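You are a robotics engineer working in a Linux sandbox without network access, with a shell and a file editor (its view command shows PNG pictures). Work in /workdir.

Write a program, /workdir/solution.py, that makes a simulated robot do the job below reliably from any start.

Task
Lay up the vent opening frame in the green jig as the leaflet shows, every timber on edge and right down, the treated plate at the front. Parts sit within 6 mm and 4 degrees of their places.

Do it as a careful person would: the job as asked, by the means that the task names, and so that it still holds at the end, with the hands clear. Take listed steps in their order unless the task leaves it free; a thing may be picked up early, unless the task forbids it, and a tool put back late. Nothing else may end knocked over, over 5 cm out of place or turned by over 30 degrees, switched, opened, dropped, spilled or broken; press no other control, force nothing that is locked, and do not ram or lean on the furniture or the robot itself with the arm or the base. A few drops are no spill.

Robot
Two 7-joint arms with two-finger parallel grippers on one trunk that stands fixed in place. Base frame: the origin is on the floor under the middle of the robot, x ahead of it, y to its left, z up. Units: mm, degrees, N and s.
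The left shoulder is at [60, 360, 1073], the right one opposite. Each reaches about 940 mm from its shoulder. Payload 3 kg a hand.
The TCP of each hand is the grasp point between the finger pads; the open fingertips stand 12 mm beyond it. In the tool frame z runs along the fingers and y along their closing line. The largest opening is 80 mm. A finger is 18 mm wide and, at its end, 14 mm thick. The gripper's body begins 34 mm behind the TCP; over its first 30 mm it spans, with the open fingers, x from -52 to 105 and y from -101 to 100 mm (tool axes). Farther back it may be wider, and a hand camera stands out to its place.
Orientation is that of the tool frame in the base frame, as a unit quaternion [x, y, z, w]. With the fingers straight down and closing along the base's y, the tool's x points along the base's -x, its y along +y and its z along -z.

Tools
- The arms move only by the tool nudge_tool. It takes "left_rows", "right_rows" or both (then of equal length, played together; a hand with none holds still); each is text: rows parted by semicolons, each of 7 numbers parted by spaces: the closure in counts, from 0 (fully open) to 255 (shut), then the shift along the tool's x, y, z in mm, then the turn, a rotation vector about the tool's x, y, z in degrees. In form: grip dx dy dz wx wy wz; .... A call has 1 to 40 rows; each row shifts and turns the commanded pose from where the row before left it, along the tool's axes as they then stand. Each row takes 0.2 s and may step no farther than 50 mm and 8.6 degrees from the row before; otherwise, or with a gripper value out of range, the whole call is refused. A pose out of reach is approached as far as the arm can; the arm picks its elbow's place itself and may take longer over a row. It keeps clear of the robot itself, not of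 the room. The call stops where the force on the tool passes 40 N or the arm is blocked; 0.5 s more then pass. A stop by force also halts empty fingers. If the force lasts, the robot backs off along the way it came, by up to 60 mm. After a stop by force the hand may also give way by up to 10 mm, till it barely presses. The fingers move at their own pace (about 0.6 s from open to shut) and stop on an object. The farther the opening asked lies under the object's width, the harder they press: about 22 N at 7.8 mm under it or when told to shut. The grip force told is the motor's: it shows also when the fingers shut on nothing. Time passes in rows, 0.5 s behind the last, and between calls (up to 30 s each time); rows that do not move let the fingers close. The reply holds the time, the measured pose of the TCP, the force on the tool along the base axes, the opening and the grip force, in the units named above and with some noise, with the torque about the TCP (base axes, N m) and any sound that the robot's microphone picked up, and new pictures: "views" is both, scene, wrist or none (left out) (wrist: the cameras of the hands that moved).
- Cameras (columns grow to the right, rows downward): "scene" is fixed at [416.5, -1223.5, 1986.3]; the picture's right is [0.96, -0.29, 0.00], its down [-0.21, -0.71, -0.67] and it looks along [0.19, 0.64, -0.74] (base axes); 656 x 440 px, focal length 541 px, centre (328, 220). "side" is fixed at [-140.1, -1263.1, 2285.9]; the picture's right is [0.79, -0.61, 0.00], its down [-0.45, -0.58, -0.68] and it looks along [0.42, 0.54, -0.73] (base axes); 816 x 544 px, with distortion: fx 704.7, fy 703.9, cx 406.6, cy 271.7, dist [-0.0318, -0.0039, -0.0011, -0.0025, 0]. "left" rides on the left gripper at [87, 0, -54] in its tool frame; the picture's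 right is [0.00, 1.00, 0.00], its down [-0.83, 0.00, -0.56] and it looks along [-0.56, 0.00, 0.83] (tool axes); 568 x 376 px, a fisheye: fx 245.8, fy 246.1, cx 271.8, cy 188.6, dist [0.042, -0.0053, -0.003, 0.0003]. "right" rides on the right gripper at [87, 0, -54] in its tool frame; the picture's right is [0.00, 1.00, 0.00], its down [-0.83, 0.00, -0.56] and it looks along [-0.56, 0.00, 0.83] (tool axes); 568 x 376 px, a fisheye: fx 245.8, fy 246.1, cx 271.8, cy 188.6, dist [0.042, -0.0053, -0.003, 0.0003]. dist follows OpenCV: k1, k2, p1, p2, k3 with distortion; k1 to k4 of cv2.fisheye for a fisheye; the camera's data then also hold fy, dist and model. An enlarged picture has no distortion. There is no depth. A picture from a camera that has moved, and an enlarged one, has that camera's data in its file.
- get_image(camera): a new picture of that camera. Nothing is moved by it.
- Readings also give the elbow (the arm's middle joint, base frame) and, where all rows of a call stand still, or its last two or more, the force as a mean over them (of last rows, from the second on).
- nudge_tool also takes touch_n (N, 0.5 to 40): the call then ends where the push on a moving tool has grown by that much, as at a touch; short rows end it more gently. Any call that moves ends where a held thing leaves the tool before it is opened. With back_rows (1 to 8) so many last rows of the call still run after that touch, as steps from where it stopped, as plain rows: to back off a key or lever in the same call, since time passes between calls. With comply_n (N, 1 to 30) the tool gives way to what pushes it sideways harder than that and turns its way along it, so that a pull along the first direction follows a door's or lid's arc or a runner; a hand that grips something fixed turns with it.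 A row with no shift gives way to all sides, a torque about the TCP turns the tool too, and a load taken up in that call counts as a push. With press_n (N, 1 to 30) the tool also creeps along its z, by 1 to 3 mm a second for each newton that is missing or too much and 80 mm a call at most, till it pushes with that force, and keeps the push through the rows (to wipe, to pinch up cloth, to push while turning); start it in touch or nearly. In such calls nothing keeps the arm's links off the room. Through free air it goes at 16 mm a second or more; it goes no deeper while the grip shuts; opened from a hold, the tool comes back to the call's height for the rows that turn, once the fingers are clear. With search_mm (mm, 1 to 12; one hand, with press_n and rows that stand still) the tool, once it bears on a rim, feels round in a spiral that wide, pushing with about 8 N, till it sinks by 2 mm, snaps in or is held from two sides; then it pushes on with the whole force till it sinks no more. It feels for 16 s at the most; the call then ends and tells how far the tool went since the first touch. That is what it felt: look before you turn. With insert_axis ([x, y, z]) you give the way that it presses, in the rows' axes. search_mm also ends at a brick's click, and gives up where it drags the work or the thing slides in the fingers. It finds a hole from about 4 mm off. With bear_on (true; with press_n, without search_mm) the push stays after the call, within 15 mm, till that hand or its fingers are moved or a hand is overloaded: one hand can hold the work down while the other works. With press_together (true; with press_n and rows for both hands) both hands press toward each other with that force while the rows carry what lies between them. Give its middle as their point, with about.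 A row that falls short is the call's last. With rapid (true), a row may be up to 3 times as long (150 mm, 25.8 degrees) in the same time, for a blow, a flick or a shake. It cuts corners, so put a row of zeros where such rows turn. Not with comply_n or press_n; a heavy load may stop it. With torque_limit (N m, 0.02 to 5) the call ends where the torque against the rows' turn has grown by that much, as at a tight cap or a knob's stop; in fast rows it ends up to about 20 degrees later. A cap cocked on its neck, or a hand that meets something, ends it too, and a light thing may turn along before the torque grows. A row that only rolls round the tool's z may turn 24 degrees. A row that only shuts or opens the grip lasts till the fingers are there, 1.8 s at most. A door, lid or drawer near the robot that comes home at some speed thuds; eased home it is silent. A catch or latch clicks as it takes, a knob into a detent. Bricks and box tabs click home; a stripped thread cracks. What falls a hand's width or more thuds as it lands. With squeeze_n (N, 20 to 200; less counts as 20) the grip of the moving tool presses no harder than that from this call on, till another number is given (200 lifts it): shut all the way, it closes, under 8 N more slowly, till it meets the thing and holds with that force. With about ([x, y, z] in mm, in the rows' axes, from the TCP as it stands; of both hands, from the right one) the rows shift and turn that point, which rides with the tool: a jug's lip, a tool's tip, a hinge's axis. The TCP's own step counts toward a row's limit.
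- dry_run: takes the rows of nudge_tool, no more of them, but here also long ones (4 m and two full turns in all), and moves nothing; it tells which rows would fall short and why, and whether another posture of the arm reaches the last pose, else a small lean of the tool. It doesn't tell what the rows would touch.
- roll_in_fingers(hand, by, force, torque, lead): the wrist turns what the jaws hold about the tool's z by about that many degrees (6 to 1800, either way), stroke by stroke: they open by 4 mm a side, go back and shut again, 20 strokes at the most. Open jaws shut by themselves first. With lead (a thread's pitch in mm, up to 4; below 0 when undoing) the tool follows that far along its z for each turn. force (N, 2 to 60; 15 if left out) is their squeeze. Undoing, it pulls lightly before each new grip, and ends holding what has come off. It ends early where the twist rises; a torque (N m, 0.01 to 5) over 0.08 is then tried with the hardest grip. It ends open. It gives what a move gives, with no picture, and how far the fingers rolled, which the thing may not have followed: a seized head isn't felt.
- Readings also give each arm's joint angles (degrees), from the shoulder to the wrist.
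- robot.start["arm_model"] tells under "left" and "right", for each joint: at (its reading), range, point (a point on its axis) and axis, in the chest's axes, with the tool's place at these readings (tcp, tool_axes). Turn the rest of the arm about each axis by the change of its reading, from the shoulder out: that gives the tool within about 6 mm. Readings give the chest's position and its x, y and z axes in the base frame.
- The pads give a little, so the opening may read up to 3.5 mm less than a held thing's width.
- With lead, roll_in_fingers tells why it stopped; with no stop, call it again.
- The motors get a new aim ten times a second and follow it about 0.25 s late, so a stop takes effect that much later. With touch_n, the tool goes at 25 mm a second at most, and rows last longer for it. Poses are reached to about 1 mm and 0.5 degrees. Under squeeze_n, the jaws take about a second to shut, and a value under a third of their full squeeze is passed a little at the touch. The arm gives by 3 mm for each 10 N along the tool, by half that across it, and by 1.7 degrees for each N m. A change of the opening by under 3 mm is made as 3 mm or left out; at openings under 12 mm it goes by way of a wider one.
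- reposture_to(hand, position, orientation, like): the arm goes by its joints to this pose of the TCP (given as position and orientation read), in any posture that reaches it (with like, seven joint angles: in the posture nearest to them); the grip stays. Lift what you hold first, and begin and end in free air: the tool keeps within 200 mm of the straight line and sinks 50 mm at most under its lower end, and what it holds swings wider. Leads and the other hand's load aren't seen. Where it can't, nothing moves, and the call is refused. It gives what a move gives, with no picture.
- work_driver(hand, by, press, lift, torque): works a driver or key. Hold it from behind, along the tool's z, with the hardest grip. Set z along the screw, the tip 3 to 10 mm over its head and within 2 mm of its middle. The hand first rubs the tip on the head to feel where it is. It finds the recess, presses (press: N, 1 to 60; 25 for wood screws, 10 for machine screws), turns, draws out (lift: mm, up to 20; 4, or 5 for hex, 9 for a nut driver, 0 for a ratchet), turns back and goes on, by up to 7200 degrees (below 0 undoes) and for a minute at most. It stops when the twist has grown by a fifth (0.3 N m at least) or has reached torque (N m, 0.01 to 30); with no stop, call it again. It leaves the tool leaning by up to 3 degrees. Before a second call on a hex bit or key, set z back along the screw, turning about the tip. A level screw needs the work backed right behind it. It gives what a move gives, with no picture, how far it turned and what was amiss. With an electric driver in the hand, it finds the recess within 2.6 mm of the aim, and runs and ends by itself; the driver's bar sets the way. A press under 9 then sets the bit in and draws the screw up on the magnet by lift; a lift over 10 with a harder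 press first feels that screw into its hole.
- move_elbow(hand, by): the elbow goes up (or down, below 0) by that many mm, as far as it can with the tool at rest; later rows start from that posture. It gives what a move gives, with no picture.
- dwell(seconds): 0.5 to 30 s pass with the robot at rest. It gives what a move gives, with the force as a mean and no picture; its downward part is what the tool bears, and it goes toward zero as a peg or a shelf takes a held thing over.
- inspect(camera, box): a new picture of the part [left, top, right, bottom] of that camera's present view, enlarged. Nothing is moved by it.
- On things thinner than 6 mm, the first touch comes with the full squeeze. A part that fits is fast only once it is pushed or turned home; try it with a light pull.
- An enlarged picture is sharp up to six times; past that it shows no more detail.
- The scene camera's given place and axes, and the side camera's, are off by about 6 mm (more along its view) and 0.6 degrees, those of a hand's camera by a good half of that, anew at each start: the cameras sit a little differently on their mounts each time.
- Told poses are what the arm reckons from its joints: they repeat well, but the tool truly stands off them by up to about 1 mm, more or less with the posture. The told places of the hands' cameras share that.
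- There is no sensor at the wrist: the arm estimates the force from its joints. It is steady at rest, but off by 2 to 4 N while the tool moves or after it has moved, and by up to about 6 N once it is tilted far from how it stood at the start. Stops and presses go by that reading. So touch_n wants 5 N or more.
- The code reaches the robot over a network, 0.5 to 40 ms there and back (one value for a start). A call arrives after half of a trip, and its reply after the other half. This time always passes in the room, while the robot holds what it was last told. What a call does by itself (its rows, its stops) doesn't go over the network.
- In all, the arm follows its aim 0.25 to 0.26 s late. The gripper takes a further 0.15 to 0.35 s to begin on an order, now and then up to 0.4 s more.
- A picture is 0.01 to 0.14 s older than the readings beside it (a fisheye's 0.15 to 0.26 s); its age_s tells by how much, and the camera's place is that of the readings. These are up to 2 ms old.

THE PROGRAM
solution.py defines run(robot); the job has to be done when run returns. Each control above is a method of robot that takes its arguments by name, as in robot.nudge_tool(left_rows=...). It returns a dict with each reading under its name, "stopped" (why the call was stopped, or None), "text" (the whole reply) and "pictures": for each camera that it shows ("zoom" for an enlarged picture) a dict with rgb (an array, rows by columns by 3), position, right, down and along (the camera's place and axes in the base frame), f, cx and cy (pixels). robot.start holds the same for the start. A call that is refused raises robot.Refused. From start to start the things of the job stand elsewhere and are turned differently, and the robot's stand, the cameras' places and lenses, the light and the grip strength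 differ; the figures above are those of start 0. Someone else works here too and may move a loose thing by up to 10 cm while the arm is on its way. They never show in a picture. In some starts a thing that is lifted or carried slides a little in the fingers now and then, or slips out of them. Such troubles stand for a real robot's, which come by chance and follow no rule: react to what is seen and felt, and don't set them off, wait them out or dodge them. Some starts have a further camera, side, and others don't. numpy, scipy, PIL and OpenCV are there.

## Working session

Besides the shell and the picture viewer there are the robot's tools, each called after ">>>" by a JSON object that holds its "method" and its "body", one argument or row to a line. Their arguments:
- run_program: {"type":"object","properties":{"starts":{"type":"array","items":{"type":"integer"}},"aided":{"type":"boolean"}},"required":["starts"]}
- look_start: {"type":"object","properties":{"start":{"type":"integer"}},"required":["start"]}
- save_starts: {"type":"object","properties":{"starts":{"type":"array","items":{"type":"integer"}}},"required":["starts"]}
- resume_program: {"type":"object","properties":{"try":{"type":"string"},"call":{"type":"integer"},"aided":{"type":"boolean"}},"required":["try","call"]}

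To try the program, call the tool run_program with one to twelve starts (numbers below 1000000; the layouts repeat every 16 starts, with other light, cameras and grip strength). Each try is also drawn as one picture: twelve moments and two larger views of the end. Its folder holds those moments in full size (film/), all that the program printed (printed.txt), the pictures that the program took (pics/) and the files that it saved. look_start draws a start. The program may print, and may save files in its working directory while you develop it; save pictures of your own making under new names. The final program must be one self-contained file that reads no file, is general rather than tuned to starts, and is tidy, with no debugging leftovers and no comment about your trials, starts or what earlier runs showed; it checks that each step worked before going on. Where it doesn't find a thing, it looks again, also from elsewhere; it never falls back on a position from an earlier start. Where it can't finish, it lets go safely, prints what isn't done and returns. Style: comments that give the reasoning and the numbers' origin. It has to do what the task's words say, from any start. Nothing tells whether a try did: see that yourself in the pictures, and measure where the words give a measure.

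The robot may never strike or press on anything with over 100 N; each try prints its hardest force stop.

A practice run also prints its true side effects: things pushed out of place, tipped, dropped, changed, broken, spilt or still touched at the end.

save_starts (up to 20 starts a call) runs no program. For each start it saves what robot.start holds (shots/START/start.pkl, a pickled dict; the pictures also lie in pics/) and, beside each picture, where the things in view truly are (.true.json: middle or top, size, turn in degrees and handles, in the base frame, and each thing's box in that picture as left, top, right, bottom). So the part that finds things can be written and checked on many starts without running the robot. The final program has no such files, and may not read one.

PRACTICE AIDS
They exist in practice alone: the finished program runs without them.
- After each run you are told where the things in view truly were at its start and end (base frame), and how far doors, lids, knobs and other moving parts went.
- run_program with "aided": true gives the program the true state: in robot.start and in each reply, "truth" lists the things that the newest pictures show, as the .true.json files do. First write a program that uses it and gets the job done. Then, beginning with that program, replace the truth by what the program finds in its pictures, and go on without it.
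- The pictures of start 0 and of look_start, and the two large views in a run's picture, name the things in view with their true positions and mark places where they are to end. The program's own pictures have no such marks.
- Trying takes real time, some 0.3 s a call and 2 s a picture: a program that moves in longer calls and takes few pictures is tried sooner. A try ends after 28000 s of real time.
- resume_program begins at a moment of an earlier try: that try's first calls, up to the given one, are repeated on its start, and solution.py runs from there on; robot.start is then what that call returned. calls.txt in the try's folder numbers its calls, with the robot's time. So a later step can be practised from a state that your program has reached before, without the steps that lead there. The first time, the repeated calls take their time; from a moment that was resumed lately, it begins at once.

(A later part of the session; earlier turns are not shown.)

>>> {"method": "run_program", "body": {
  "starts": [412,413,414,415,416,417,418,419,420,421,422,423]
}}

```text
start 412: the program ran to its end; ended at 988 s after 535 calls; force stops 0; side effects: none; picture: runs/059_start412/film.png
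truly, at the start (base frame, mm): treated sole plate middle [751.0, 264.0, 844.0], turned -2.0 degrees; top plate middle [745.0, -565.0, 844.0], turned -3.0 degrees; king stud middle [647.0, 184.0, 844.0], turned 7.0 degrees; king stud middle [818.0, -466.0, 844.0], turned 0.0 degrees; header piece middle [789.0, 334.0, 844.0], turned 0.0 degrees; header piece middle [698.0, -653.0, 844.0], turned 0.0 degrees; jack stud middle [560.0, 426.0, 844.0], turned -13.0 degrees; jack stud middle [920.0, 440.0, 844.0], turned -18.0 degrees; cripple block middle [850.0, 186.0, 844.0], turned -14.0 degrees; cripple block middle [612.0, -469.0, 844.0], turned -1.0 degrees; cripple block middle [485.0, -488.0, 844.0], turned -6.0 degrees; rough sill middle [746.0, -711.0, 844.0], turned 1.0 degrees
truly, at the end (base frame, mm): treated sole plate middle [548.0, -150.0, 862.0], turned -90.0 degrees; top plate middle [872.0, -151.0, 862.0], turned 90.0 degrees; king stud middle [711.0, 73.0, 862.0], turned 0.0 degrees; king stud middle [711.0, -372.0, 862.0], turned 0.0 degrees; header piece middle [796.0, -149.0, 862.0], turned 90.0 degrees; header piece middle [834.0, -150.0, 862.0], turned 90.0 degrees; jack stud middle [674.0, 34.0, 862.0], turned 0.0 degrees; jack stud middle [671.0, -333.0, 862.0], turned 0.0 degrees; cripple block middle [602.0, -150.0, 862.0], turned 0.0 degrees; cripple block middle [602.0, -294.0, 862.0], turned 0.0 degrees; cripple block middle [602.0, -7.0, 862.0], turned 0.0 degrees; rough sill middle [660.0, -150.0, 862.0], turned 90.0 degrees
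The frame is laid up.

start 413: the program ran to its end; ended at 1162 s after 628 calls; force stops 0; side effects: none; picture: runs/059_start413/film.png
truly, at the start (base frame, mm): treated sole plate middle [704.0, 265.0, 844.0], turned 0.0 degrees; top plate middle [732.0, -538.0, 844.0], turned 0.0 degrees; king stud middle [651.0, 188.0, 844.0], turned -4.0 degrees; king stud middle [849.0, -461.0, 844.0], turned 0.0 degrees; header piece middle [732.0, 334.0, 844.0], turned -3.0 degrees; header piece middle [763.0, -601.0, 844.0], turned -2.0 degrees; jack stud middle [610.0, 461.0, 844.0], turned 16.0 degrees; jack stud middle [879.0, 433.0, 844.0], turned 20.0 degrees; cripple block middle [913.0, 172.0, 844.0], turned -6.0 degrees; cripple block middle [629.0, -461.0, 844.0], turned 0.0 degrees; cripple block middle [523.0, -478.0, 844.0], turned 11.0 degrees; rough sill middle [624.0, -740.0, 844.0], turned 13.0 degrees
truly, at the end (base frame, mm): treated sole plate middle [548.0, -149.0, 862.0], turned -90.0 degrees; top plate middle [873.0, -149.0, 862.0], turned 90.0 degrees; king stud middle [711.0, 72.0, 862.0], turned 0.0 degrees; king stud middle [712.0, -372.0, 862.0], turned 0.0 degrees; header piece middle [795.0, -150.0, 862.0], turned 90.0 degrees; header piece middle [835.0, -149.0, 862.0], turned 90.0 degrees; jack stud middle [671.0, 33.0, 862.0], turned 0.0 degrees; jack stud middle [673.0, -333.0, 862.0], turned 0.0 degrees; cripple block middle [602.0, -5.0, 862.0], turned 1.0 degrees; cripple block middle [602.0, -294.0, 862.0], turned 0.0 degrees; cripple block middle [602.0, -150.0, 862.0], turned 0.0 degrees; rough sill middle [659.0, -150.0, 862.0], turned 90.0 degrees
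Looking again, as a timber slipped from the fingers
Looking again, as a timber slipped from the fingers
Looking again, as a timber slipped from the fingers
The frame is laid up.

start 414: the program ran to its end; ended at 943 s after 509 calls; force stops 0; side effects: none; picture: runs/059_start414/film.png
truly, at the start (base frame, mm): treated sole plate middle [699.0, 250.0, 844.0], turned 1.0 degrees; top plate middle [840.0, -547.0, 844.0], turned 1.0 degrees; king stud middle [600.0, 189.0, 844.0], turned -1.0 degrees; king stud middle [829.0, -472.0, 844.0], turned 1.0 degrees; header piece middle [645.0, 350.0, 844.0], turned 0.0 degrees; header piece middle [813.0, -627.0, 844.0], turned 6.0 degrees; jack stud middle [602.0, 417.0, 844.0], turned -2.0 degrees; jack stud middle [878.0, 444.0, 844.0], turned -7.0 degrees; cripple block middle [873.0, 189.0, 844.0], turned 5.0 degrees; cripple block middle [615.0, -483.0, 844.0], turned 7.0 degrees; cripple block middle [508.0, -543.0, 844.0], turned -9.0 degrees; rough sill middle [706.0, -735.0, 844.0], turned 5.0 degrees
truly, at the end (base frame, mm): treated sole plate middle [548.0, -151.0, 862.0], turned -90.0 degrees; top plate middle [872.0, -149.0, 862.0], turned 90.0 degrees; king stud middle [711.0, 73.0, 862.0], turned 0.0 degrees; king stud middle [711.0, -372.0, 862.0], turned 0.0 degrees; header piece middle [796.0, -149.0, 862.0], turned 90.0 degrees; header piece middle [834.0, -148.0, 862.0], turned 90.0 degrees; jack stud middle [671.0, 34.0, 862.0], turned 0.0 degrees; jack stud middle [674.0, -333.0, 862.0], turned 0.0 degrees; cripple block middle [603.0, -149.0, 862.0], turned 0.0 degrees; cripple block middle [603.0, -295.0, 862.0], turned 0.0 degrees; cripple block middle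 [602.0, -6.0, 862.0], turned 0.0 degrees; rough sill middle [660.0, -149.0, 862.0], turned 90.0 degrees
The frame is laid up.

start 415: the program ran to its end; ended at 929 s after 508 calls; force stops 0; side effects: none; picture: runs/059_start415/film.png
truly, at the start (base frame, mm): treated sole plate middle [770.0, 258.0, 844.0], turned 4.0 degrees; top plate middle [775.0, -551.0, 844.0], turned 2.0 degrees; king stud middle [640.0, 178.0, 844.0], turned -1.0 degrees; king stud middle [826.0, -473.0, 844.0], turned -1.0 degrees; header piece middle [699.0, 347.0, 844.0], turned 2.0 degrees; header piece middle [768.0, -644.0, 844.0], turned 2.0 degrees; jack stud middle [560.0, 448.0, 844.0], turned -18.0 degrees; jack stud middle [857.0, 454.0, 844.0], turned 28.0 degrees; cripple block middle [873.0, 173.0, 844.0], turned 1.0 degrees; cripple block middle [609.0, -481.0, 844.0], turned -9.0 degrees; cripple block middle [480.0, -497.0, 844.0], turned -2.0 degrees; rough sill middle [768.0, -729.0, 844.0], turned -8.0 degrees
truly, at the end (base frame, mm): treated sole plate middle [548.0, -150.0, 862.0], turned -90.0 degrees; top plate middle [873.0, -149.0, 862.0], turned 90.0 degrees; king stud middle [712.0, 73.0, 862.0], turned 0.0 degrees; king stud middle [712.0, -372.0, 862.0], turned 0.0 degrees; header piece middle [796.0, -149.0, 862.0], turned 90.0 degrees; header piece middle [834.0, -150.0, 862.0], turned 90.0 degrees; jack stud middle [671.0, 34.0, 862.0], turned 0.0 degrees; jack stud middle [671.0, -334.0, 862.0], turned 0.0 degrees; cripple block middle [603.0, -150.0, 862.0], turned 0.0 degrees; cripple block middle [603.0, -294.0, 862.0], turned 0.0 degrees; cripple block middle [602.0, -5.0, 862.0], turned 1.0 degrees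; rough sill middle [659.0, -150.0, 862.0], turned 90.0 degrees
The frame is laid up.

start 416: the program ran to its end; ended at 938 s after 508 calls; force stops 0; side effects: none; picture: runs/059_start416/film.png
truly, at the start (base frame, mm): treated sole plate middle [708.0, 263.0, 844.0], turned -3.0 degrees; top plate middle [742.0, -558.0, 844.0], turned -3.0 degrees; king stud middle [598.0, 178.0, 844.0], turned 6.0 degrees; king stud middle [819.0, -467.0, 844.0], turned 2.0 degrees; header piece middle [763.0, 344.0, 844.0], turned 3.0 degrees; header piece middle [740.0, -649.0, 844.0], turned 1.0 degrees; jack stud middle [610.0, 456.0, 844.0], turned -19.0 degrees; jack stud middle [834.0, 454.0, 844.0], turned 11.0 degrees; cripple block middle [798.0, 178.0, 844.0], turned 1.0 degrees; cripple block middle [599.0, -474.0, 844.0], turned -1.0 degrees; cripple block middle [508.0, -478.0, 844.0], turned 17.0 degrees; rough sill middle [778.0, -730.0, 844.0], turned -4.0 degrees
truly, at the end (base frame, mm): treated sole plate middle [548.0, -149.0, 862.0], turned -90.0 degrees; top plate middle [872.0, -149.0, 862.0], turned 90.0 degrees; king stud middle [710.0, 73.0, 862.0], turned 0.0 degrees; king stud middle [711.0, -372.0, 862.0], turned 0.0 degrees; header piece middle [796.0, -149.0, 862.0], turned 90.0 degrees; header piece middle [834.0, -150.0, 862.0], turned 90.0 degrees; jack stud middle [672.0, 34.0, 862.0], turned 0.0 degrees; jack stud middle [671.0, -334.0, 862.0], turned 0.0 degrees; cripple block middle [602.0, -4.0, 862.0], turned 0.0 degrees; cripple block middle [603.0, -150.0, 862.0], turned 0.0 degrees; cripple block middle [602.0, -295.0, 862.0], turned 0.0 degrees; rough sill middle [658.0, -151.0, 862.0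], turned 90.0 degrees
The frame is laid up.

start 417: the program ran to its end; ended at 985 s after 540 calls; force stops 0; side effects: none; picture: runs/059_start417/film.png
truly, at the start (base frame, mm): treated sole plate middle [705.0, 259.0, 844.0], turned 4.0 degrees; top plate middle [785.0, -572.0, 844.0], turned 1.0 degrees; king stud middle [632.0, 174.0, 844.0], turned 0.0 degrees; king stud middle [817.0, -485.0, 844.0], turned 1.0 degrees; header piece middle [695.0, 355.0, 844.0], turned 0.0 degrees; header piece middle [664.0, -647.0, 844.0], turned 1.0 degrees; jack stud middle [574.0, 449.0, 844.0], turned 3.0 degrees; jack stud middle [816.0, 427.0, 844.0], turned 3.0 degrees; cripple block middle [828.0, 172.0, 844.0], turned 4.0 degrees; cripple block middle [613.0, -476.0, 844.0], turned -4.0 degrees; cripple block middle [482.0, -486.0, 844.0], turned -4.0 degrees; rough sill middle [775.0, -755.0, 844.0], turned 11.0 degrees
truly, at the end (base frame, mm): treated sole plate middle [548.0, -150.0, 862.0], turned 90.0 degrees; top plate middle [872.0, -150.0, 862.0], turned 90.0 degrees; king stud middle [711.0, 73.0, 862.0], turned 0.0 degrees; king stud middle [710.0, -373.0, 862.0], turned 0.0 degrees; header piece middle [795.0, -150.0, 862.0], turned 90.0 degrees; header piece middle [834.0, -149.0, 862.0], turned 90.0 degrees; jack stud middle [671.0, -334.0, 862.0], turned 0.0 degrees; jack stud middle [672.0, 34.0, 862.0], turned 0.0 degrees; cripple block middle [602.0, -7.0, 862.0], turned 0.0 degrees; cripple block middle [603.0, -295.0, 862.0], turned -1.0 degrees; cripple block middle [603.0, -150.0, 862.0], turned 0.0 degrees; rough sill middle [659.0, -151.0, 862.0], turned 90.0 degrees
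Looking again, as a timber slipped from the fingers
The frame is laid up.

start 418: the program ran to its end; ended at 1192 s after 637 calls; force stops 0; side effects: none; picture: runs/059_start418/film.png
truly, at the start (base frame, mm): treated sole plate middle [714.0, 256.0, 844.0], turned 2.0 degrees; top plate middle [781.0, -575.0, 844.0], turned 1.0 degrees; king stud middle [611.0, 177.0, 844.0], turned 3.0 degrees; king stud middle [813.0, -479.0, 844.0], turned 9.0 degrees; header piece middle [782.0, 331.0, 844.0], turned 1.0 degrees; header piece middle [710.0, -652.0, 844.0], turned 1.0 degrees; jack stud middle [598.0, 450.0, 844.0], turned 23.0 degrees; jack stud middle [859.0, 439.0, 844.0], turned -14.0 degrees; cripple block middle [915.0, 190.0, 844.0], turned -1.0 degrees; cripple block middle [592.0, -484.0, 844.0], turned -2.0 degrees; cripple block middle [485.0, -455.0, 844.0], turned -8.0 degrees; rough sill middle [735.0, -745.0, 844.0], turned 6.0 degrees
truly, at the end (base frame, mm): treated sole plate middle [548.0, -149.0, 862.0], turned 90.0 degrees; top plate middle [873.0, -149.0, 862.0], turned 90.0 degrees; king stud middle [711.0, 72.0, 862.0], turned 0.0 degrees; king stud middle [712.0, -372.0, 862.0], turned 0.0 degrees; header piece middle [797.0, -149.0, 862.0], turned 90.0 degrees; header piece middle [835.0, -150.0, 862.0], turned 90.0 degrees; jack stud middle [671.0, 34.0, 862.0], turned 0.0 degrees; jack stud middle [671.0, -334.0, 862.0], turned 0.0 degrees; cripple block middle [602.0, -150.0, 862.0], turned -180.0 degrees; cripple block middle [602.0, -295.0, 862.0], turned 0.0 degrees; cripple block middle [602.0, -6.0, 862.0], turned 0.0 degrees; rough sill middle [659.0, -152.0, 862.0], turned 90.0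 degrees
Looking again, as a timber slipped from the fingers
Looking again, as a timber slipped from the fingers
The frame is laid up.

start 419: the program ran to its end; ended at 999 s after 537 calls; force stops 0; side effects: none; picture: runs/059_start419/film.png
truly, at the start (base frame, mm): treated sole plate middle [743.0, 255.0, 844.0], turned 2.0 degrees; top plate middle [807.0, -551.0, 844.0], turned 2.0 degrees; king stud middle [617.0, 169.0, 844.0], turned 3.0 degrees; king stud middle [844.0, -464.0, 844.0], turned 3.0 degrees; header piece middle [711.0, 345.0, 844.0], turned 2.0 degrees; header piece middle [768.0, -629.0, 844.0], turned 0.0 degrees; jack stud middle [565.0, 454.0, 844.0], turned 6.0 degrees; jack stud middle [846.0, 450.0, 844.0], turned 15.0 degrees; cripple block middle [866.0, 185.0, 844.0], turned 1.0 degrees; cripple block middle [600.0, -485.0, 844.0], turned 5.0 degrees; cripple block middle [511.0, -533.0, 844.0], turned 3.0 degrees; rough sill middle [636.0, -755.0, 844.0], turned 11.0 degrees
truly, at the end (base frame, mm): treated sole plate middle [548.0, -149.0, 862.0], turned -90.0 degrees; top plate middle [872.0, -149.0, 862.0], turned 90.0 degrees; king stud middle [711.0, 73.0, 862.0], turned 0.0 degrees; king stud middle [711.0, -372.0, 862.0], turned 0.0 degrees; header piece middle [795.0, -151.0, 862.0], turned 90.0 degrees; header piece middle [834.0, -149.0, 862.0], turned 90.0 degrees; jack stud middle [671.0, 33.0, 862.0], turned 1.0 degrees; jack stud middle [673.0, -334.0, 862.0], turned 0.0 degrees; cripple block middle [603.0, -150.0, 862.0], turned 0.0 degrees; cripple block middle [602.0, -295.0, 862.0], turned 0.0 degrees; cripple block middle [602.0, -6.0, 862.0], turned 0.0 degrees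; rough sill middle [659.0, -149.0, 862.0], turned 90.0 degrees
Looking again, as a timber isn't where it was
The frame is laid up.

start 420: the program ran to its end; ended at 1069 s after 576 calls; force stops 0; side effects: none; picture: runs/059_start420/film.png
truly, at the start (base frame, mm): treated sole plate middle [814.0, 254.0, 844.0], turned -2.0 degrees; top plate middle [725.0, -544.0, 844.0], turned 1.0 degrees; king stud middle [608.0, 193.0, 844.0], turned 0.0 degrees; king stud middle [820.0, -484.0, 844.0], turned 0.0 degrees; header piece middle [650.0, 337.0, 844.0], turned 0.0 degrees; header piece middle [703.0, -641.0, 844.0], turned -1.0 degrees; jack stud middle [605.0, 450.0, 844.0], turned 16.0 degrees; jack stud middle [860.0, 408.0, 844.0], turned 2.0 degrees; cripple block middle [829.0, 182.0, 844.0], turned 0.0 degrees; cripple block middle [605.0, -476.0, 844.0], turned 2.0 degrees; cripple block middle [513.0, -477.0, 844.0], turned 12.0 degrees; rough sill middle [696.0, -756.0, 844.0], turned 3.0 degrees
truly, at the end (base frame, mm): treated sole plate middle [548.0, -150.0, 862.0], turned 90.0 degrees; top plate middle [872.0, -149.0, 862.0], turned 90.0 degrees; king stud middle [710.0, 72.0, 862.0], turned 0.0 degrees; king stud middle [711.0, -372.0, 862.0], turned 0.0 degrees; header piece middle [796.0, -150.0, 862.0], turned 90.0 degrees; header piece middle [834.0, -150.0, 862.0], turned 90.0 degrees; jack stud middle [671.0, -334.0, 862.0], turned 0.0 degrees; jack stud middle [671.0, 32.0, 862.0], turned 0.0 degrees; cripple block middle [602.0, -6.0, 862.0], turned 0.0 degrees; cripple block middle [603.0, -150.0, 862.0], turned 1.0 degrees; cripple block middle [602.0, -295.0, 862.0], turned 0.0 degrees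; rough sill middle [659.0, -150.0, 862.0], turned 90.0 degrees
Looking again, as a timber slipped from the fingers
Looking again, as a timber slipped from the fingers
The frame is laid up.

start 421: the program ran to its end; ended at 1055 s after 572 calls; force stops 0; side effects: none; picture: runs/059_start421/film.png
truly, at the start (base frame, mm): treated sole plate middle [768.0, 262.0, 844.0], turned -1.0 degrees; top plate middle [734.0, -561.0, 844.0], turned -3.0 degrees; king stud middle [634.0, 177.0, 844.0], turned 6.0 degrees; king stud middle [829.0, -491.0, 844.0], turned -1.0 degrees; header piece middle [687.0, 349.0, 844.0], turned -1.0 degrees; header piece middle [717.0, -626.0, 844.0], turned 0.0 degrees; jack stud middle [600.0, 447.0, 844.0], turned -4.0 degrees; jack stud middle [932.0, 429.0, 844.0], turned -4.0 degrees; cripple block middle [843.0, 194.0, 844.0], turned -2.0 degrees; cripple block middle [624.0, -466.0, 844.0], turned -8.0 degrees; cripple block middle [517.0, -496.0, 844.0], turned 1.0 degrees; rough sill middle [649.0, -697.0, 844.0], turned -3.0 degrees
truly, at the end (base frame, mm): treated sole plate middle [548.0, -151.0, 862.0], turned -90.0 degrees; top plate middle [873.0, -150.0, 862.0], turned 90.0 degrees; king stud middle [711.0, 71.0, 862.0], turned 0.0 degrees; king stud middle [712.0, -372.0, 862.0], turned 0.0 degrees; header piece middle [796.0, -150.0, 862.0], turned 90.0 degrees; header piece middle [835.0, -150.0, 862.0], turned 90.0 degrees; jack stud middle [671.0, 32.0, 862.0], turned 0.0 degrees; jack stud middle [670.0, -334.0, 862.0], turned 0.0 degrees; cripple block middle [603.0, -150.0, 862.0], turned 0.0 degrees; cripple block middle [602.0, -295.0, 862.0], turned 0.0 degrees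; cripple block middle [602.0, -6.0, 862.0], turned 0.0 degrees; rough sill middle [658.0, -150.0, 862.0], turned 90.0 degrees
Looking again, as a timber slipped from the fingers
The frame is laid up.

start 422: the program ran to its end; ended at 962 s after 520 calls; force stops 0; side effects: none; picture: runs/059_start422/film.png
truly, at the start (base frame, mm): treated sole plate middle [790.0, 253.0, 844.0], turned 2.0 degrees; top plate middle [769.0, -552.0, 844.0], turned 3.0 degrees; king stud middle [602.0, 187.0, 844.0], turned -1.0 degrees; king stud middle [821.0, -481.0, 844.0], turned 1.0 degrees; header piece middle [736.0, 337.0, 844.0], turned 0.0 degrees; header piece middle [678.0, -638.0, 844.0], turned -3.0 degrees; jack stud middle [566.0, 408.0, 844.0], turned -4.0 degrees; jack stud middle [790.0, 400.0, 844.0], turned 2.0 degrees; cripple block middle [917.0, 164.0, 844.0], turned 4.0 degrees; cripple block middle [596.0, -460.0, 844.0], turned -1.0 degrees; cripple block middle [505.0, -477.0, 844.0], turned 1.0 degrees; rough sill middle [749.0, -742.0, 844.0], turned -2.0 degrees
truly, at the end (base frame, mm): treated sole plate middle [548.0, -149.0, 862.0], turned -90.0 degrees; top plate middle [872.0, -149.0, 862.0], turned 90.0 degrees; king stud middle [710.0, 73.0, 862.0], turned 0.0 degrees; king stud middle [711.0, -372.0, 862.0], turned 0.0 degrees; header piece middle [796.0, -150.0, 862.0], turned 90.0 degrees; header piece middle [834.0, -149.0, 862.0], turned 90.0 degrees; jack stud middle [672.0, -334.0, 862.0], turned 0.0 degrees; jack stud middle [671.0, 35.0, 862.0], turned 0.0 degrees; cripple block middle [602.0, -6.0, 862.0], turned 0.0 degrees; cripple block middle [603.0, -295.0, 862.0], turned 0.0 degrees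; cripple block middle [602.0, -150.0, 862.0], turned 0.0 degrees; rough sill middle [659.0, -150.0, 862.0], turned 90.0 degrees
The frame is laid up.

start 423: the program ran to its end; ended at 934 s after 506 calls; force stops 0; side effects: none; picture: runs/059_start423/film.png
truly, at the start (base frame, mm): treated sole plate middle [698.0, 257.0, 844.0], turned 0.0 degrees; top plate middle [751.0, -553.0, 844.0], turned 1.0 degrees; king stud middle [604.0, 180.0, 844.0], turned -1.0 degrees; king stud middle [838.0, -483.0, 844.0], turned -1.0 degrees; header piece middle [697.0, 322.0, 844.0], turned 3.0 degrees; header piece middle [767.0, -638.0, 844.0], turned 0.0 degrees; jack stud middle [549.0, 446.0, 844.0], turned 13.0 degrees; jack stud middle [819.0, 451.0, 844.0], turned 26.0 degrees; cripple block middle [836.0, 189.0, 844.0], turned 1.0 degrees; cripple block middle [614.0, -475.0, 844.0], turned -10.0 degrees; cripple block middle [490.0, -478.0, 844.0], turned -16.0 degrees; rough sill middle [716.0, -728.0, 844.0], turned 8.0 degrees
truly, at the end (base frame, mm): treated sole plate middle [548.0, -150.0, 862.0], turned -90.0 degrees; top plate middle [872.0, -150.0, 862.0], turned 90.0 degrees; king stud middle [711.0, 72.0, 862.0], turned 0.0 degrees; king stud middle [710.0, -372.0, 862.0], turned 0.0 degrees; header piece middle [795.0, -151.0, 862.0], turned 90.0 degrees; header piece middle [834.0, -150.0, 862.0], turned 90.0 degrees; jack stud middle [673.0, 33.0, 862.0], turned 0.0 degrees; jack stud middle [674.0, -334.0, 862.0], turned 0.0 degrees; cripple block middle [602.0, -6.0, 862.0], turned 0.0 degrees; cripple block middle [603.0, -294.0, 862.0], turned 0.0 degrees; cripple block middle [603.0, -150.0, 862.0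], turned 0.0 degrees; rough sill middle [659.0, -149.0, 862.0], turned 90.0 degrees
The frame is laid up.
```

```bash
cd /workdir; python - <<'E'
import cv2,glob,numpy as np
a=cv2.imread('runs/059_start418/film.png'); b=cv2.imread('runs/059_start413/film.png')
cv2.imwrite('pics/b.png',np.vstack([a[:600],b[:600]]))
E
```

```text
(no output)
```

View /workdir/pics/b.png

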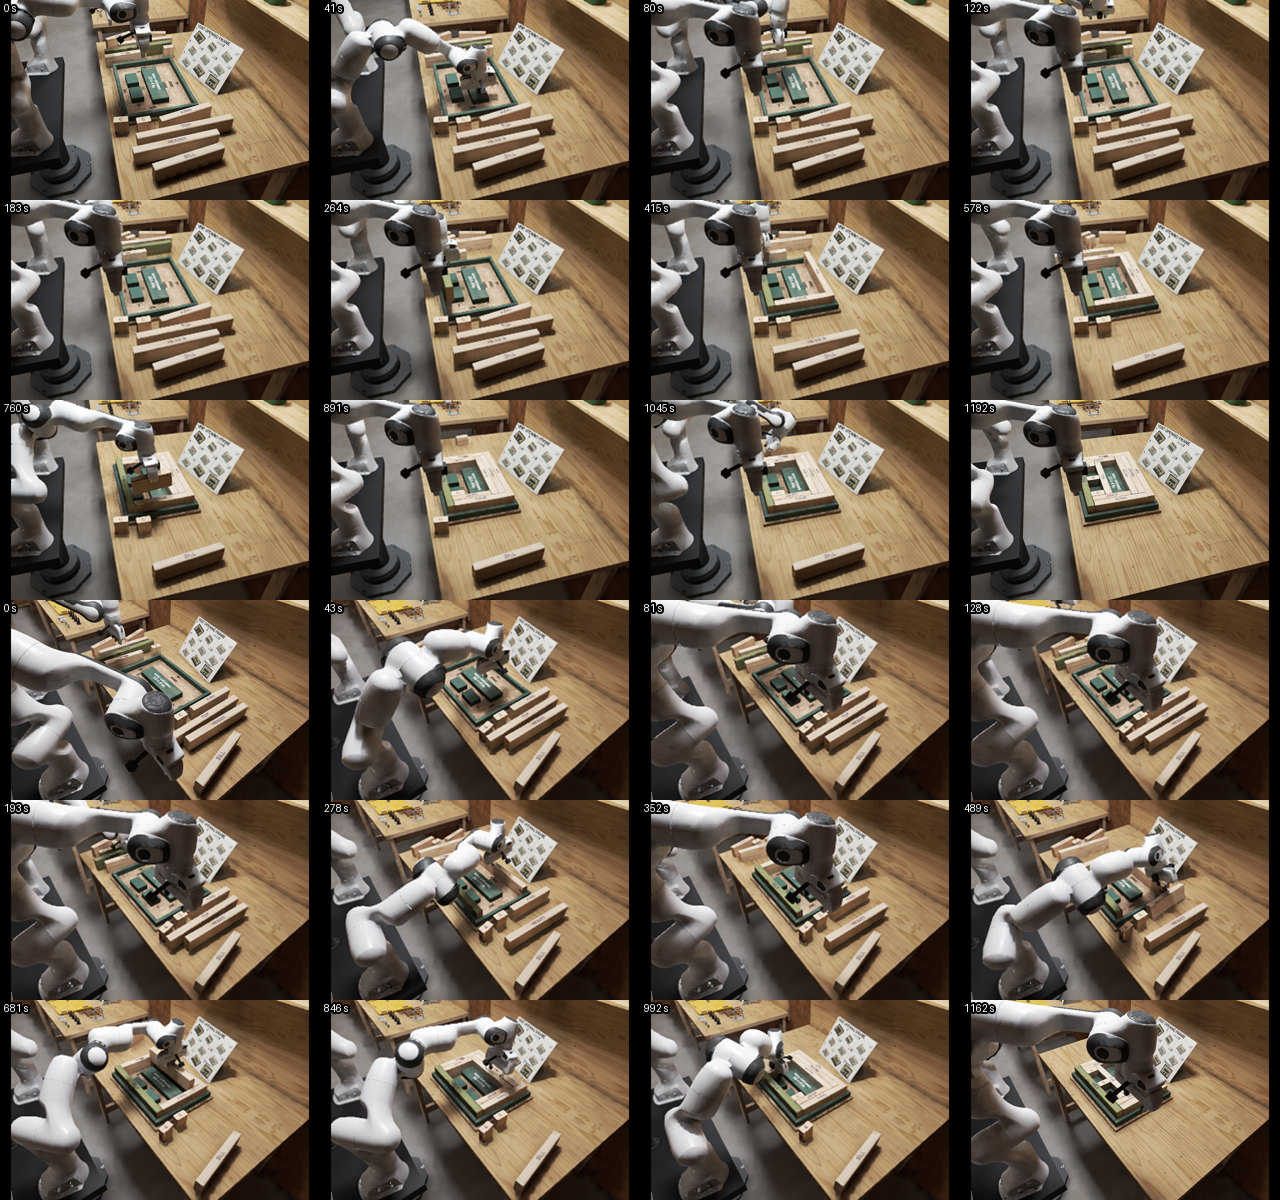

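>>> {"method": "run_program", "body": {
  "starts": [424,425,426,427,428,429,430,431,432,433,434,435]
}}

```text
start 424: the program ran to its end; ended at 947 s after 511 calls; force stops 0; side effects: none; picture: runs/060_start424/film.png
truly, at the start (base frame, mm): treated sole plate middle [756.0, 260.0, 844.0], turned 0.0 degrees; top plate middle [796.0, -566.0, 844.0], turned 0.0 degrees; king stud middle [621.0, 191.0, 844.0], turned 1.0 degrees; king stud middle [819.0, -483.0, 844.0], turned 4.0 degrees; header piece middle [677.0, 351.0, 844.0], turned 2.0 degrees; header piece middle [751.0, -647.0, 844.0], turned -3.0 degrees; jack stud middle [615.0, 456.0, 844.0], turned 5.0 degrees; jack stud middle [923.0, 438.0, 844.0], turned 15.0 degrees; cripple block middle [840.0, 181.0, 844.0], turned -1.0 degrees; cripple block middle [619.0, -483.0, 844.0], turned 4.0 degrees; cripple block middle [487.0, -521.0, 844.0], turned -23.0 degrees; rough sill middle [684.0, -758.0, 844.0], turned -1.0 degrees
truly, at the end (base frame, mm): treated sole plate middle [548.0, -150.0, 862.0], turned -90.0 degrees; top plate middle [873.0, -149.0, 862.0], turned -90.0 degrees; king stud middle [710.0, 73.0, 862.0], turned 0.0 degrees; king stud middle [712.0, -372.0, 862.0], turned 0.0 degrees; header piece middle [796.0, -148.0, 862.0], turned 90.0 degrees; header piece middle [835.0, -148.0, 862.0], turned 90.0 degrees; jack stud middle [673.0, 33.0, 862.0], turned 0.0 degrees; jack stud middle [673.0, -332.0, 862.0], turned 0.0 degrees; cripple block middle [602.0, -149.0, 862.0], turned 0.0 degrees; cripple block middle [602.0, -294.0, 862.0], turned 0.0 degrees; cripple block middle [602.0, -5.0, 862.0], turned 0.0 degrees; rough sill middle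 [658.0, -150.0, 862.0], turned 90.0 degrees
The frame is laid up.

start 425: the program ran to its end; ended at 924 s after 505 calls; force stops 0; side effects: none; picture: runs/060_start425/film.png
truly, at the start (base frame, mm): treated sole plate middle [778.0, 270.0, 844.0], turned 3.0 degrees; top plate middle [684.0, -545.0, 844.0], turned -1.0 degrees; king stud middle [588.0, 170.0, 844.0], turned 2.0 degrees; king stud middle [835.0, -479.0, 844.0], turned 1.0 degrees; header piece middle [690.0, 342.0, 844.0], turned 2.0 degrees; header piece middle [711.0, -641.0, 844.0], turned 0.0 degrees; jack stud middle [564.0, 446.0, 844.0], turned -24.0 degrees; jack stud middle [783.0, 457.0, 844.0], turned -27.0 degrees; cripple block middle [818.0, 184.0, 844.0], turned 9.0 degrees; cripple block middle [620.0, -479.0, 844.0], turned -8.0 degrees; cripple block middle [488.0, -471.0, 844.0], turned -18.0 degrees; rough sill middle [654.0, -743.0, 844.0], turned 1.0 degrees
truly, at the end (base frame, mm): treated sole plate middle [548.0, -151.0, 862.0], turned -90.0 degrees; top plate middle [872.0, -150.0, 862.0], turned 90.0 degrees; king stud middle [710.0, 72.0, 862.0], turned 0.0 degrees; king stud middle [710.0, -372.0, 862.0], turned 0.0 degrees; header piece middle [795.0, -149.0, 862.0], turned 90.0 degrees; header piece middle [834.0, -151.0, 862.0], turned 90.0 degrees; jack stud middle [671.0, 34.0, 862.0], turned 0.0 degrees; jack stud middle [671.0, -334.0, 862.0], turned 0.0 degrees; cripple block middle [602.0, -6.0, 862.0], turned 0.0 degrees; cripple block middle [603.0, -295.0, 862.0], turned 0.0 degrees; cripple block middle [602.0, -149.0, 862.0], turned 0.0 degrees; rough sill middle [659.0, -150.0, 862.0], turned 90.0 degrees
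The frame is laid up.

start 426: the program ran to its end; ended at 934 s after 513 calls; force stops 0; side effects: none; picture: runs/060_start426/film.png
truly, at the start (base frame, mm): treated sole plate middle [732.0, 265.0, 844.0], turned -1.0 degrees; top plate middle [785.0, -557.0, 844.0], turned -4.0 degrees; king stud middle [631.0, 188.0, 844.0], turned -1.0 degrees; king stud middle [837.0, -472.0, 844.0], turned 0.0 degrees; header piece middle [690.0, 335.0, 844.0], turned -1.0 degrees; header piece middle [700.0, -650.0, 844.0], turned 0.0 degrees; jack stud middle [546.0, 427.0, 844.0], turned -3.0 degrees; jack stud middle [801.0, 447.0, 844.0], turned -21.0 degrees; cripple block middle [845.0, 188.0, 844.0], turned -6.0 degrees; cripple block middle [635.0, -463.0, 844.0], turned -1.0 degrees; cripple block middle [487.0, -489.0, 844.0], turned 3.0 degrees; rough sill middle [665.0, -742.0, 844.0], turned 7.0 degrees
truly, at the end (base frame, mm): treated sole plate middle [548.0, -149.0, 862.0], turned -90.0 degrees; top plate middle [874.0, -149.0, 862.0], turned -90.0 degrees; king stud middle [711.0, 72.0, 862.0], turned 0.0 degrees; king stud middle [711.0, -372.0, 862.0], turned 0.0 degrees; header piece middle [795.0, -151.0, 862.0], turned 90.0 degrees; header piece middle [836.0, -148.0, 862.0], turned 90.0 degrees; jack stud middle [672.0, 34.0, 862.0], turned 0.0 degrees; jack stud middle [673.0, -333.0, 862.0], turned 0.0 degrees; cripple block middle [603.0, -150.0, 862.0], turned 0.0 degrees; cripple block middle [603.0, -294.0, 862.0], turned 1.0 degrees; cripple block middle [602.0, -4.0, 862.0], turned 0.0 degrees; rough sill middle [659.0, -150.0, 862.0], turned 90.0 degrees
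The frame is laid up.

start 427: the program ran to its end; ended at 1009 s after 548 calls; force stops 0; side effects: none; picture: runs/060_start427/film.png
truly, at the start (base frame, mm): treated sole plate middle [694.0, 262.0, 844.0], turned -2.0 degrees; top plate middle [775.0, -552.0, 844.0], turned 2.0 degrees; king stud middle [635.0, 190.0, 844.0], turned 0.0 degrees; king stud middle [823.0, -470.0, 844.0], turned -1.0 degrees; header piece middle [652.0, 335.0, 844.0], turned 0.0 degrees; header piece middle [822.0, -637.0, 844.0], turned 3.0 degrees; jack stud middle [608.0, 409.0, 844.0], turned -3.0 degrees; jack stud middle [844.0, 455.0, 844.0], turned 9.0 degrees; cripple block middle [847.0, 171.0, 844.0], turned -13.0 degrees; cripple block middle [593.0, -463.0, 844.0], turned 1.0 degrees; cripple block middle [482.0, -466.0, 844.0], turned 0.0 degrees; rough sill middle [685.0, -742.0, 844.0], turned 9.0 degrees
truly, at the end (base frame, mm): treated sole plate middle [548.0, -149.0, 862.0], turned 90.0 degrees; top plate middle [872.0, -150.0, 862.0], turned 90.0 degrees; king stud middle [711.0, 73.0, 862.0], turned 0.0 degrees; king stud middle [711.0, -372.0, 862.0], turned 0.0 degrees; header piece middle [796.0, -150.0, 862.0], turned 90.0 degrees; header piece middle [834.0, -150.0, 862.0], turned 90.0 degrees; jack stud middle [673.0, 33.0, 862.0], turned 0.0 degrees; jack stud middle [670.0, -334.0, 862.0], turned 0.0 degrees; cripple block middle [931.0, 155.0, 835.0], turned 63.0 degrees; cripple block middle [603.0, -296.0, 862.0], turned -1.0 degrees; cripple block middle [602.0, -6.0, 862.0], turned 0.0 degrees; rough sill middle [685.0, -742.0, 844.0], turned 9.0 degrees
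Looking again, as a timber slipped from the fingers
Looking again, as a timber isn't where it was
Looking again, as a timber slipped from the fingers
Stopped, as no cripple can be got to its place
Not in place: cripple, sill

start 428: the program ran to its end; ended at 3437 s after 1674 calls; force stops 1, the hardest at 40 N; side effects: none; picture: runs/060_start428/film.png
truly, at the start (base frame, mm): treated sole plate middle [751.0, 264.0, 844.0], turned -2.0 degrees; top plate middle [745.0, -565.0, 844.0], turned -3.0 degrees; king stud middle [647.0, 185.0, 844.0], turned 7.0 degrees; king stud middle [818.0, -465.0, 844.0], turned 0.0 degrees; header piece middle [789.0, 334.0, 844.0], turned 0.0 degrees; header piece middle [698.0, -653.0, 844.0], turned 0.0 degrees; jack stud middle [560.0, 426.0, 844.0], turned -13.0 degrees; jack stud middle [919.0, 440.0, 844.0], turned -18.0 degrees; cripple block middle [850.0, 187.0, 844.0], turned -14.0 degrees; cripple block middle [612.0, -469.0, 844.0], turned -1.0 degrees; cripple block middle [486.0, -488.0, 844.0], turned -6.0 degrees; rough sill middle [747.0, -711.0, 844.0], turned 1.0 degrees
truly, at the end (base frame, mm): treated sole plate middle [548.0, -149.0, 862.0], turned -90.0 degrees; top plate middle [874.0, -151.0, 862.0], turned -90.0 degrees; king stud middle [711.0, 72.0, 862.0], turned 0.0 degrees; king stud middle [712.0, -372.0, 862.0], turned 0.0 degrees; header piece middle [798.0, -150.0, 862.0], turned 90.0 degrees; header piece middle [836.0, -150.0, 862.0], turned 90.0 degrees; jack stud middle [673.0, -333.0, 862.0], turned 0.0 degrees; jack stud middle [673.0, 34.0, 862.0], turned 0.0 degrees; cripple block middle [603.0, -150.0, 862.0], turned 0.0 degrees; cripple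 block middle [603.0, -294.0, 862.0], turned 1.0 degrees; cripple block middle [603.0, -5.0, 862.0], turned -180.0 degrees; rough sill middle [659.0, -151.0, 862.0], turned 90.0 degrees
Looking again, as a timber slipped from the fingers
Looking again, as a timber slipped from the fingers
Looking again, as the arm was held up
Looking again, as the fingers met something
Looking again, as a timber slipped from the fingers
Looking again, as a timber slipped from the fingers
Looking again, as a timber slipped from the fingers
Looking again, as a timber slipped from the fingers
Looking again, as a timber slipped from the fingers
Looking again, as others may have shifted where a timber was lifted
Looking again, as others may have shifted where a timber was lifted
The frame is laid up.

start 429: the program ran to its end; ended at 1196 s after 645 calls; force stops 0; side effects: none; picture: runs/060_start429/film.png
truly, at the start (base frame, mm): treated sole plate middle [704.0, 265.0, 844.0], turned 0.0 degrees; top plate middle [732.0, -538.0, 844.0], turned 0.0 degrees; king stud middle [651.0, 188.0, 844.0], turned -4.0 degrees; king stud middle [849.0, -461.0, 844.0], turned 0.0 degrees; header piece middle [732.0, 334.0, 844.0], turned -3.0 degrees; header piece middle [763.0, -601.0, 844.0], turned -2.0 degrees; jack stud middle [610.0, 461.0, 844.0], turned 16.0 degrees; jack stud middle [879.0, 433.0, 844.0], turned 20.0 degrees; cripple block middle [913.0, 172.0, 844.0], turned -6.0 degrees; cripple block middle [629.0, -461.0, 844.0], turned 0.0 degrees; cripple block middle [523.0, -478.0, 844.0], turned 11.0 degrees; rough sill middle [624.0, -740.0, 844.0], turned 13.0 degrees
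truly, at the end (base frame, mm): treated sole plate middle [548.0, -150.0, 862.0], turned -90.0 degrees; top plate middle [874.0, -150.0, 862.0], turned 90.0 degrees; king stud middle [710.0, 73.0, 862.0], turned 0.0 degrees; king stud middle [711.0, -372.0, 862.0], turned 0.0 degrees; header piece middle [797.0, -150.0, 862.0], turned 90.0 degrees; header piece middle [835.0, -149.0, 862.0], turned 90.0 degrees; jack stud middle [671.0, 34.0, 862.0], turned 0.0 degrees; jack stud middle [671.0, -334.0, 862.0], turned 0.0 degrees; cripple block middle [604.0, -150.0, 862.0], turned 0.0 degrees; cripple block middle [602.0, -295.0, 862.0], turned 0.0 degrees; cripple block middle [602.0, -6.0, 862.0], turned 0.0 degrees; rough sill middle [659.0, -149.0, 862.0], turned 90.0 degrees
Looking again, as the header doesn't go into its place
Looking again, as a timber slipped from the fingers
The frame is laid up.

start 430: the program ran to its end; ended at 940 s after 508 calls; force stops 0; side effects: none; picture: runs/060_start430/film.png
truly, at the start (base frame, mm): treated sole plate middle [699.0, 250.0, 844.0], turned 1.0 degrees; top plate middle [840.0, -547.0, 844.0], turned 1.0 degrees; king stud middle [600.0, 189.0, 844.0], turned -1.0 degrees; king stud middle [830.0, -472.0, 844.0], turned 1.0 degrees; header piece middle [644.0, 350.0, 844.0], turned 0.0 degrees; header piece middle [813.0, -627.0, 844.0], turned 6.0 degrees; jack stud middle [602.0, 417.0, 844.0], turned -2.0 degrees; jack stud middle [878.0, 444.0, 844.0], turned -7.0 degrees; cripple block middle [873.0, 189.0, 844.0], turned 5.0 degrees; cripple block middle [615.0, -483.0, 844.0], turned 7.0 degrees; cripple block middle [509.0, -543.0, 844.0], turned -9.0 degrees;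 rough sill middle [706.0, -735.0, 844.0], turned 5.0 degrees
truly, at the end (base frame, mm): treated sole plate middle [548.0, -149.0, 862.0], turned -90.0 degrees; top plate middle [872.0, -149.0, 862.0], turned 90.0 degrees; king stud middle [710.0, 73.0, 862.0], turned 0.0 degrees; king stud middle [711.0, -372.0, 862.0], turned 0.0 degrees; header piece middle [796.0, -151.0, 862.0], turned 90.0 degrees; header piece middle [834.0, -150.0, 862.0], turned 90.0 degrees; jack stud middle [671.0, 34.0, 862.0], turned 0.0 degrees; jack stud middle [671.0, -333.0, 862.0], turned 0.0 degrees; cripple block middle [603.0, -150.0, 862.0], turned 0.0 degrees; cripple block middle [603.0, -294.0, 862.0], turned 0.0 degrees; cripple block middle [602.0, -4.0, 862.0], turned 0.0 degrees; rough sill middle [659.0, -150.0, 862.0], turned 90.0 degrees
The frame is laid up.

start 431: the program ran to its end; ended at 951 s after 508 calls; force stops 0; side effects: none; picture: runs/060_start431/film.png
truly, at the start (base frame, mm): treated sole plate middle [770.0, 258.0, 844.0], turned 4.0 degrees; top plate middle [775.0, -551.0, 844.0], turned 2.0 degrees; king stud middle [640.0, 178.0, 844.0], turned -1.0 degrees; king stud middle [826.0, -473.0, 844.0], turned -1.0 degrees; header piece middle [699.0, 347.0, 844.0], turned 2.0 degrees; header piece middle [768.0, -644.0, 844.0], turned 2.0 degrees; jack stud middle [560.0, 448.0, 844.0], turned -18.0 degrees; jack stud middle [857.0, 454.0, 844.0], turned 28.0 degrees; cripple block middle [873.0, 173.0, 844.0], turned 1.0 degrees; cripple block middle [609.0, -481.0, 844.0], turned -9.0 degrees; cripple block middle [480.0, -497.0, 844.0], turned -2.0 degrees; rough sill middle [768.0, -729.0, 844.0],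 turned -8.0 degrees
truly, at the end (base frame, mm): treated sole plate middle [548.0, -150.0, 862.0], turned -90.0 degrees; top plate middle [872.0, -150.0, 862.0], turned 90.0 degrees; king stud middle [711.0, 73.0, 862.0], turned 0.0 degrees; king stud middle [711.0, -372.0, 863.0], turned 0.0 degrees; header piece middle [795.0, -149.0, 862.0], turned 90.0 degrees; header piece middle [834.0, -150.0, 862.0], turned 90.0 degrees; jack stud middle [671.0, 34.0, 862.0], turned 0.0 degrees; jack stud middle [673.0, -334.0, 863.0], turned 0.0 degrees; cripple block middle [604.0, -150.0, 862.0], turned 0.0 degrees; cripple block middle [603.0, -294.0, 862.0], turned -1.0 degrees; cripple block middle [602.0, -6.0, 862.0], turned 0.0 degrees; rough sill middle [659.0, -150.0, 862.0], turned 90.0 degrees
The frame is laid up.

start 432: the program ran to its end; ended at 934 s after 507 calls; force stops 0; side effects: none; picture: runs/060_start432/film.png
truly, at the start (base frame, mm): treated sole plate middle [708.0, 263.0, 844.0], turned -3.0 degrees; top plate middle [742.0, -558.0, 844.0], turned -3.0 degrees; king stud middle [598.0, 178.0, 844.0], turned 6.0 degrees; king stud middle [819.0, -467.0, 844.0], turned 2.0 degrees; header piece middle [763.0, 344.0, 844.0], turned 3.0 degrees; header piece middle [740.0, -649.0, 844.0], turned 1.0 degrees; jack stud middle [610.0, 456.0, 844.0], turned -19.0 degrees; jack stud middle [834.0, 454.0, 844.0], turned 11.0 degrees; cripple block middle [798.0, 178.0, 844.0], turned 1.0 degrees; cripple block middle [599.0, -474.0, 844.0], turned -1.0 degrees; cripple block middle [508.0, -478.0, 844.0], turned 17.0 degrees; rough sill middle [778.0, -730.0, 844.0], turned -4.0 degrees
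truly, at the end (base frame, mm): treated sole plate middle [548.0, -150.0, 862.0], turned -90.0 degrees; top plate middle [872.0, -149.0, 862.0], turned 90.0 degrees; king stud middle [711.0, 73.0, 862.0], turned 0.0 degrees; king stud middle [711.0, -372.0, 862.0], turned 0.0 degrees; header piece middle [796.0, -149.0, 862.0], turned 90.0 degrees; header piece middle [834.0, -149.0, 862.0], turned 90.0 degrees; jack stud middle [672.0, 35.0, 862.0], turned 0.0 degrees; jack stud middle [671.0, -334.0, 862.0], turned 0.0 degrees; cripple block middle [602.0, -5.0, 862.0], turned 0.0 degrees; cripple block middle [602.0, -150.0, 862.0], turned 0.0 degrees; cripple block middle [602.0, -296.0, 862.0], turned 0.0 degrees; rough sill middle [659.0, -151.0, 862.0], turned 90.0 degrees
The frame is laid up.

start 433: the program ran to its end; ended at 1151 s after 640 calls; force stops 0; side effects: none; picture: runs/060_start433/film.png
truly, at the start (base frame, mm): treated sole plate middle [705.0, 259.0, 844.0], turned 4.0 degrees; top plate middle [785.0, -572.0, 844.0], turned 1.0 degrees; king stud middle [632.0, 174.0, 844.0], turned 0.0 degrees; king stud middle [817.0, -485.0, 844.0], turned 1.0 degrees; header piece middle [695.0, 355.0, 844.0], turned 0.0 degrees; header piece middle [664.0, -647.0, 844.0], turned 1.0 degrees; jack stud middle [574.0, 449.0, 844.0], turned 3.0 degrees; jack stud middle [816.0, 427.0, 844.0], turned 3.0 degrees; cripple block middle [828.0, 172.0, 844.0], turned 4.0 degrees; cripple block middle [613.0, -476.0, 844.0], turned -4.0 degrees; cripple block middle [482.0, -486.0, 844.0], turned -4.0 degrees; rough sill middle [775.0, -755.0, 844.0], turned 11.0 degrees
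truly, at the end (base frame, mm): treated sole plate middle [548.0, -151.0, 862.0], turned -90.0 degrees; top plate middle [872.0, -150.0, 862.0], turned 90.0 degrees; king stud middle [711.0, 72.0, 862.0], turned 0.0 degrees; king stud middle [711.0, -372.0, 862.0], turned 0.0 degrees; header piece middle [796.0, -150.0, 862.0], turned 90.0 degrees; header piece middle [834.0, -150.0, 862.0], turned 90.0 degrees; jack stud middle [673.0, 33.0, 862.0], turned 0.0 degrees; jack stud middle [671.0, -334.0, 862.0], turned 0.0 degrees; cripple block middle [602.0, -6.0, 862.0], turned 0.0 degrees; cripple block middle [603.0, -294.0, 862.0], turned 0.0 degrees; cripple block middle [604.0, -150.0, 862.0], turned 0.0 degrees; rough sill middle [659.0, -150.0, 862.0], turned 90.0 degrees
Looking again, as a timber slipped from the fingers
Looking again, as a timber slipped from the fingers
Looking again, as a timber slipped from the fingers
The frame is laid up.

start 434: the program ran to its end; ended at 1468 s after 821 calls; force stops 0; side effects: none; picture: runs/060_start434/film.png
truly, at the start (base frame, mm): treated sole plate middle [714.0, 256.0, 844.0], turned 2.0 degrees; top plate middle [781.0, -575.0, 844.0], turned 1.0 degrees; king stud middle [611.0, 177.0, 844.0], turned 3.0 degrees; king stud middle [813.0, -479.0, 844.0], turned 9.0 degrees; header piece middle [782.0, 331.0, 844.0], turned 1.0 degrees; header piece middle [710.0, -652.0, 844.0], turned 1.0 degrees; jack stud middle [598.0, 450.0, 844.0], turned 23.0 degrees; jack stud middle [859.0, 439.0, 844.0], turned -14.0 degrees; cripple block middle [915.0, 190.0, 844.0], turned -1.0 degrees; cripple block middle [592.0, -484.0, 844.0], turned -2.0 degrees; cripple block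 middle [485.0, -455.0, 844.0], turned -8.0 degrees; rough sill middle [735.0, -745.0, 844.0], turned 6.0 degrees
truly, at the end (base frame, mm): 
Looking again, as a timber slipped from the fingers
Looking again, as a timber isn't where it was
Looking again, as the fingers met something
The frame is laid up.

start 435: the program ran to its end; ended at 940 s after 507 calls; force stops 0; side effects: none; picture: runs/060_start435/film.png
truly, at the start (base frame, mm): treated sole plate middle [742.0, 255.0, 844.0], turned 2.0 degrees; top plate middle [807.0, -550.0, 844.0], turned 2.0 degrees; king stud middle [617.0, 169.0, 844.0], turned 3.0 degrees; king stud middle [845.0, -464.0, 844.0], turned 3.0 degrees; header piece middle [711.0, 345.0, 844.0], turned 2.0 degrees; header piece middle [769.0, -628.0, 844.0], turned 0.0 degrees; jack stud middle [565.0, 454.0, 844.0], turned 6.0 degrees; jack stud middle [846.0, 451.0, 844.0], turned 15.0 degrees; cripple block middle [866.0, 185.0, 844.0], turned 1.0 degrees; cripple block middle [600.0, -484.0, 844.0], turned 5.0 degrees; cripple block middle [511.0, -533.0, 844.0], turned 3.0 degrees; rough sill middle [636.0, -754.0, 844.0], turned 11.0 degrees
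truly, at the end (base frame, mm): treated sole plate middle [548.0, -150.0, 862.0], turned -90.0 degrees; top plate middle [873.0, -150.0, 862.0], turned 90.0 degrees; king stud middle [711.0, 73.0, 862.0], turned 0.0 degrees; king stud middle [711.0, -372.0, 862.0], turned 0.0 degrees; header piece middle [796.0, -151.0, 862.0], turned 90.0 degrees; header piece middle [835.0, -149.0, 862.0], turned 90.0 degrees; jack stud middle [670.0, 34.0, 862.0], turned 0.0 degrees; jack stud middle [674.0, -333.0, 862.0], turned 0.0 degrees; cripple block middle [603.0, -150.0, 862.0], turned 0.0 degrees; cripple block middle [602.0, -294.0, 862.0], turned 0.0 degrees; cripple block middle [602.0, -5.0, 862.0], turned 0.0 degrees; rough sill middle [659.0, -151.0, 862.0], turned 90.0 degrees
The frame is laid up.
```

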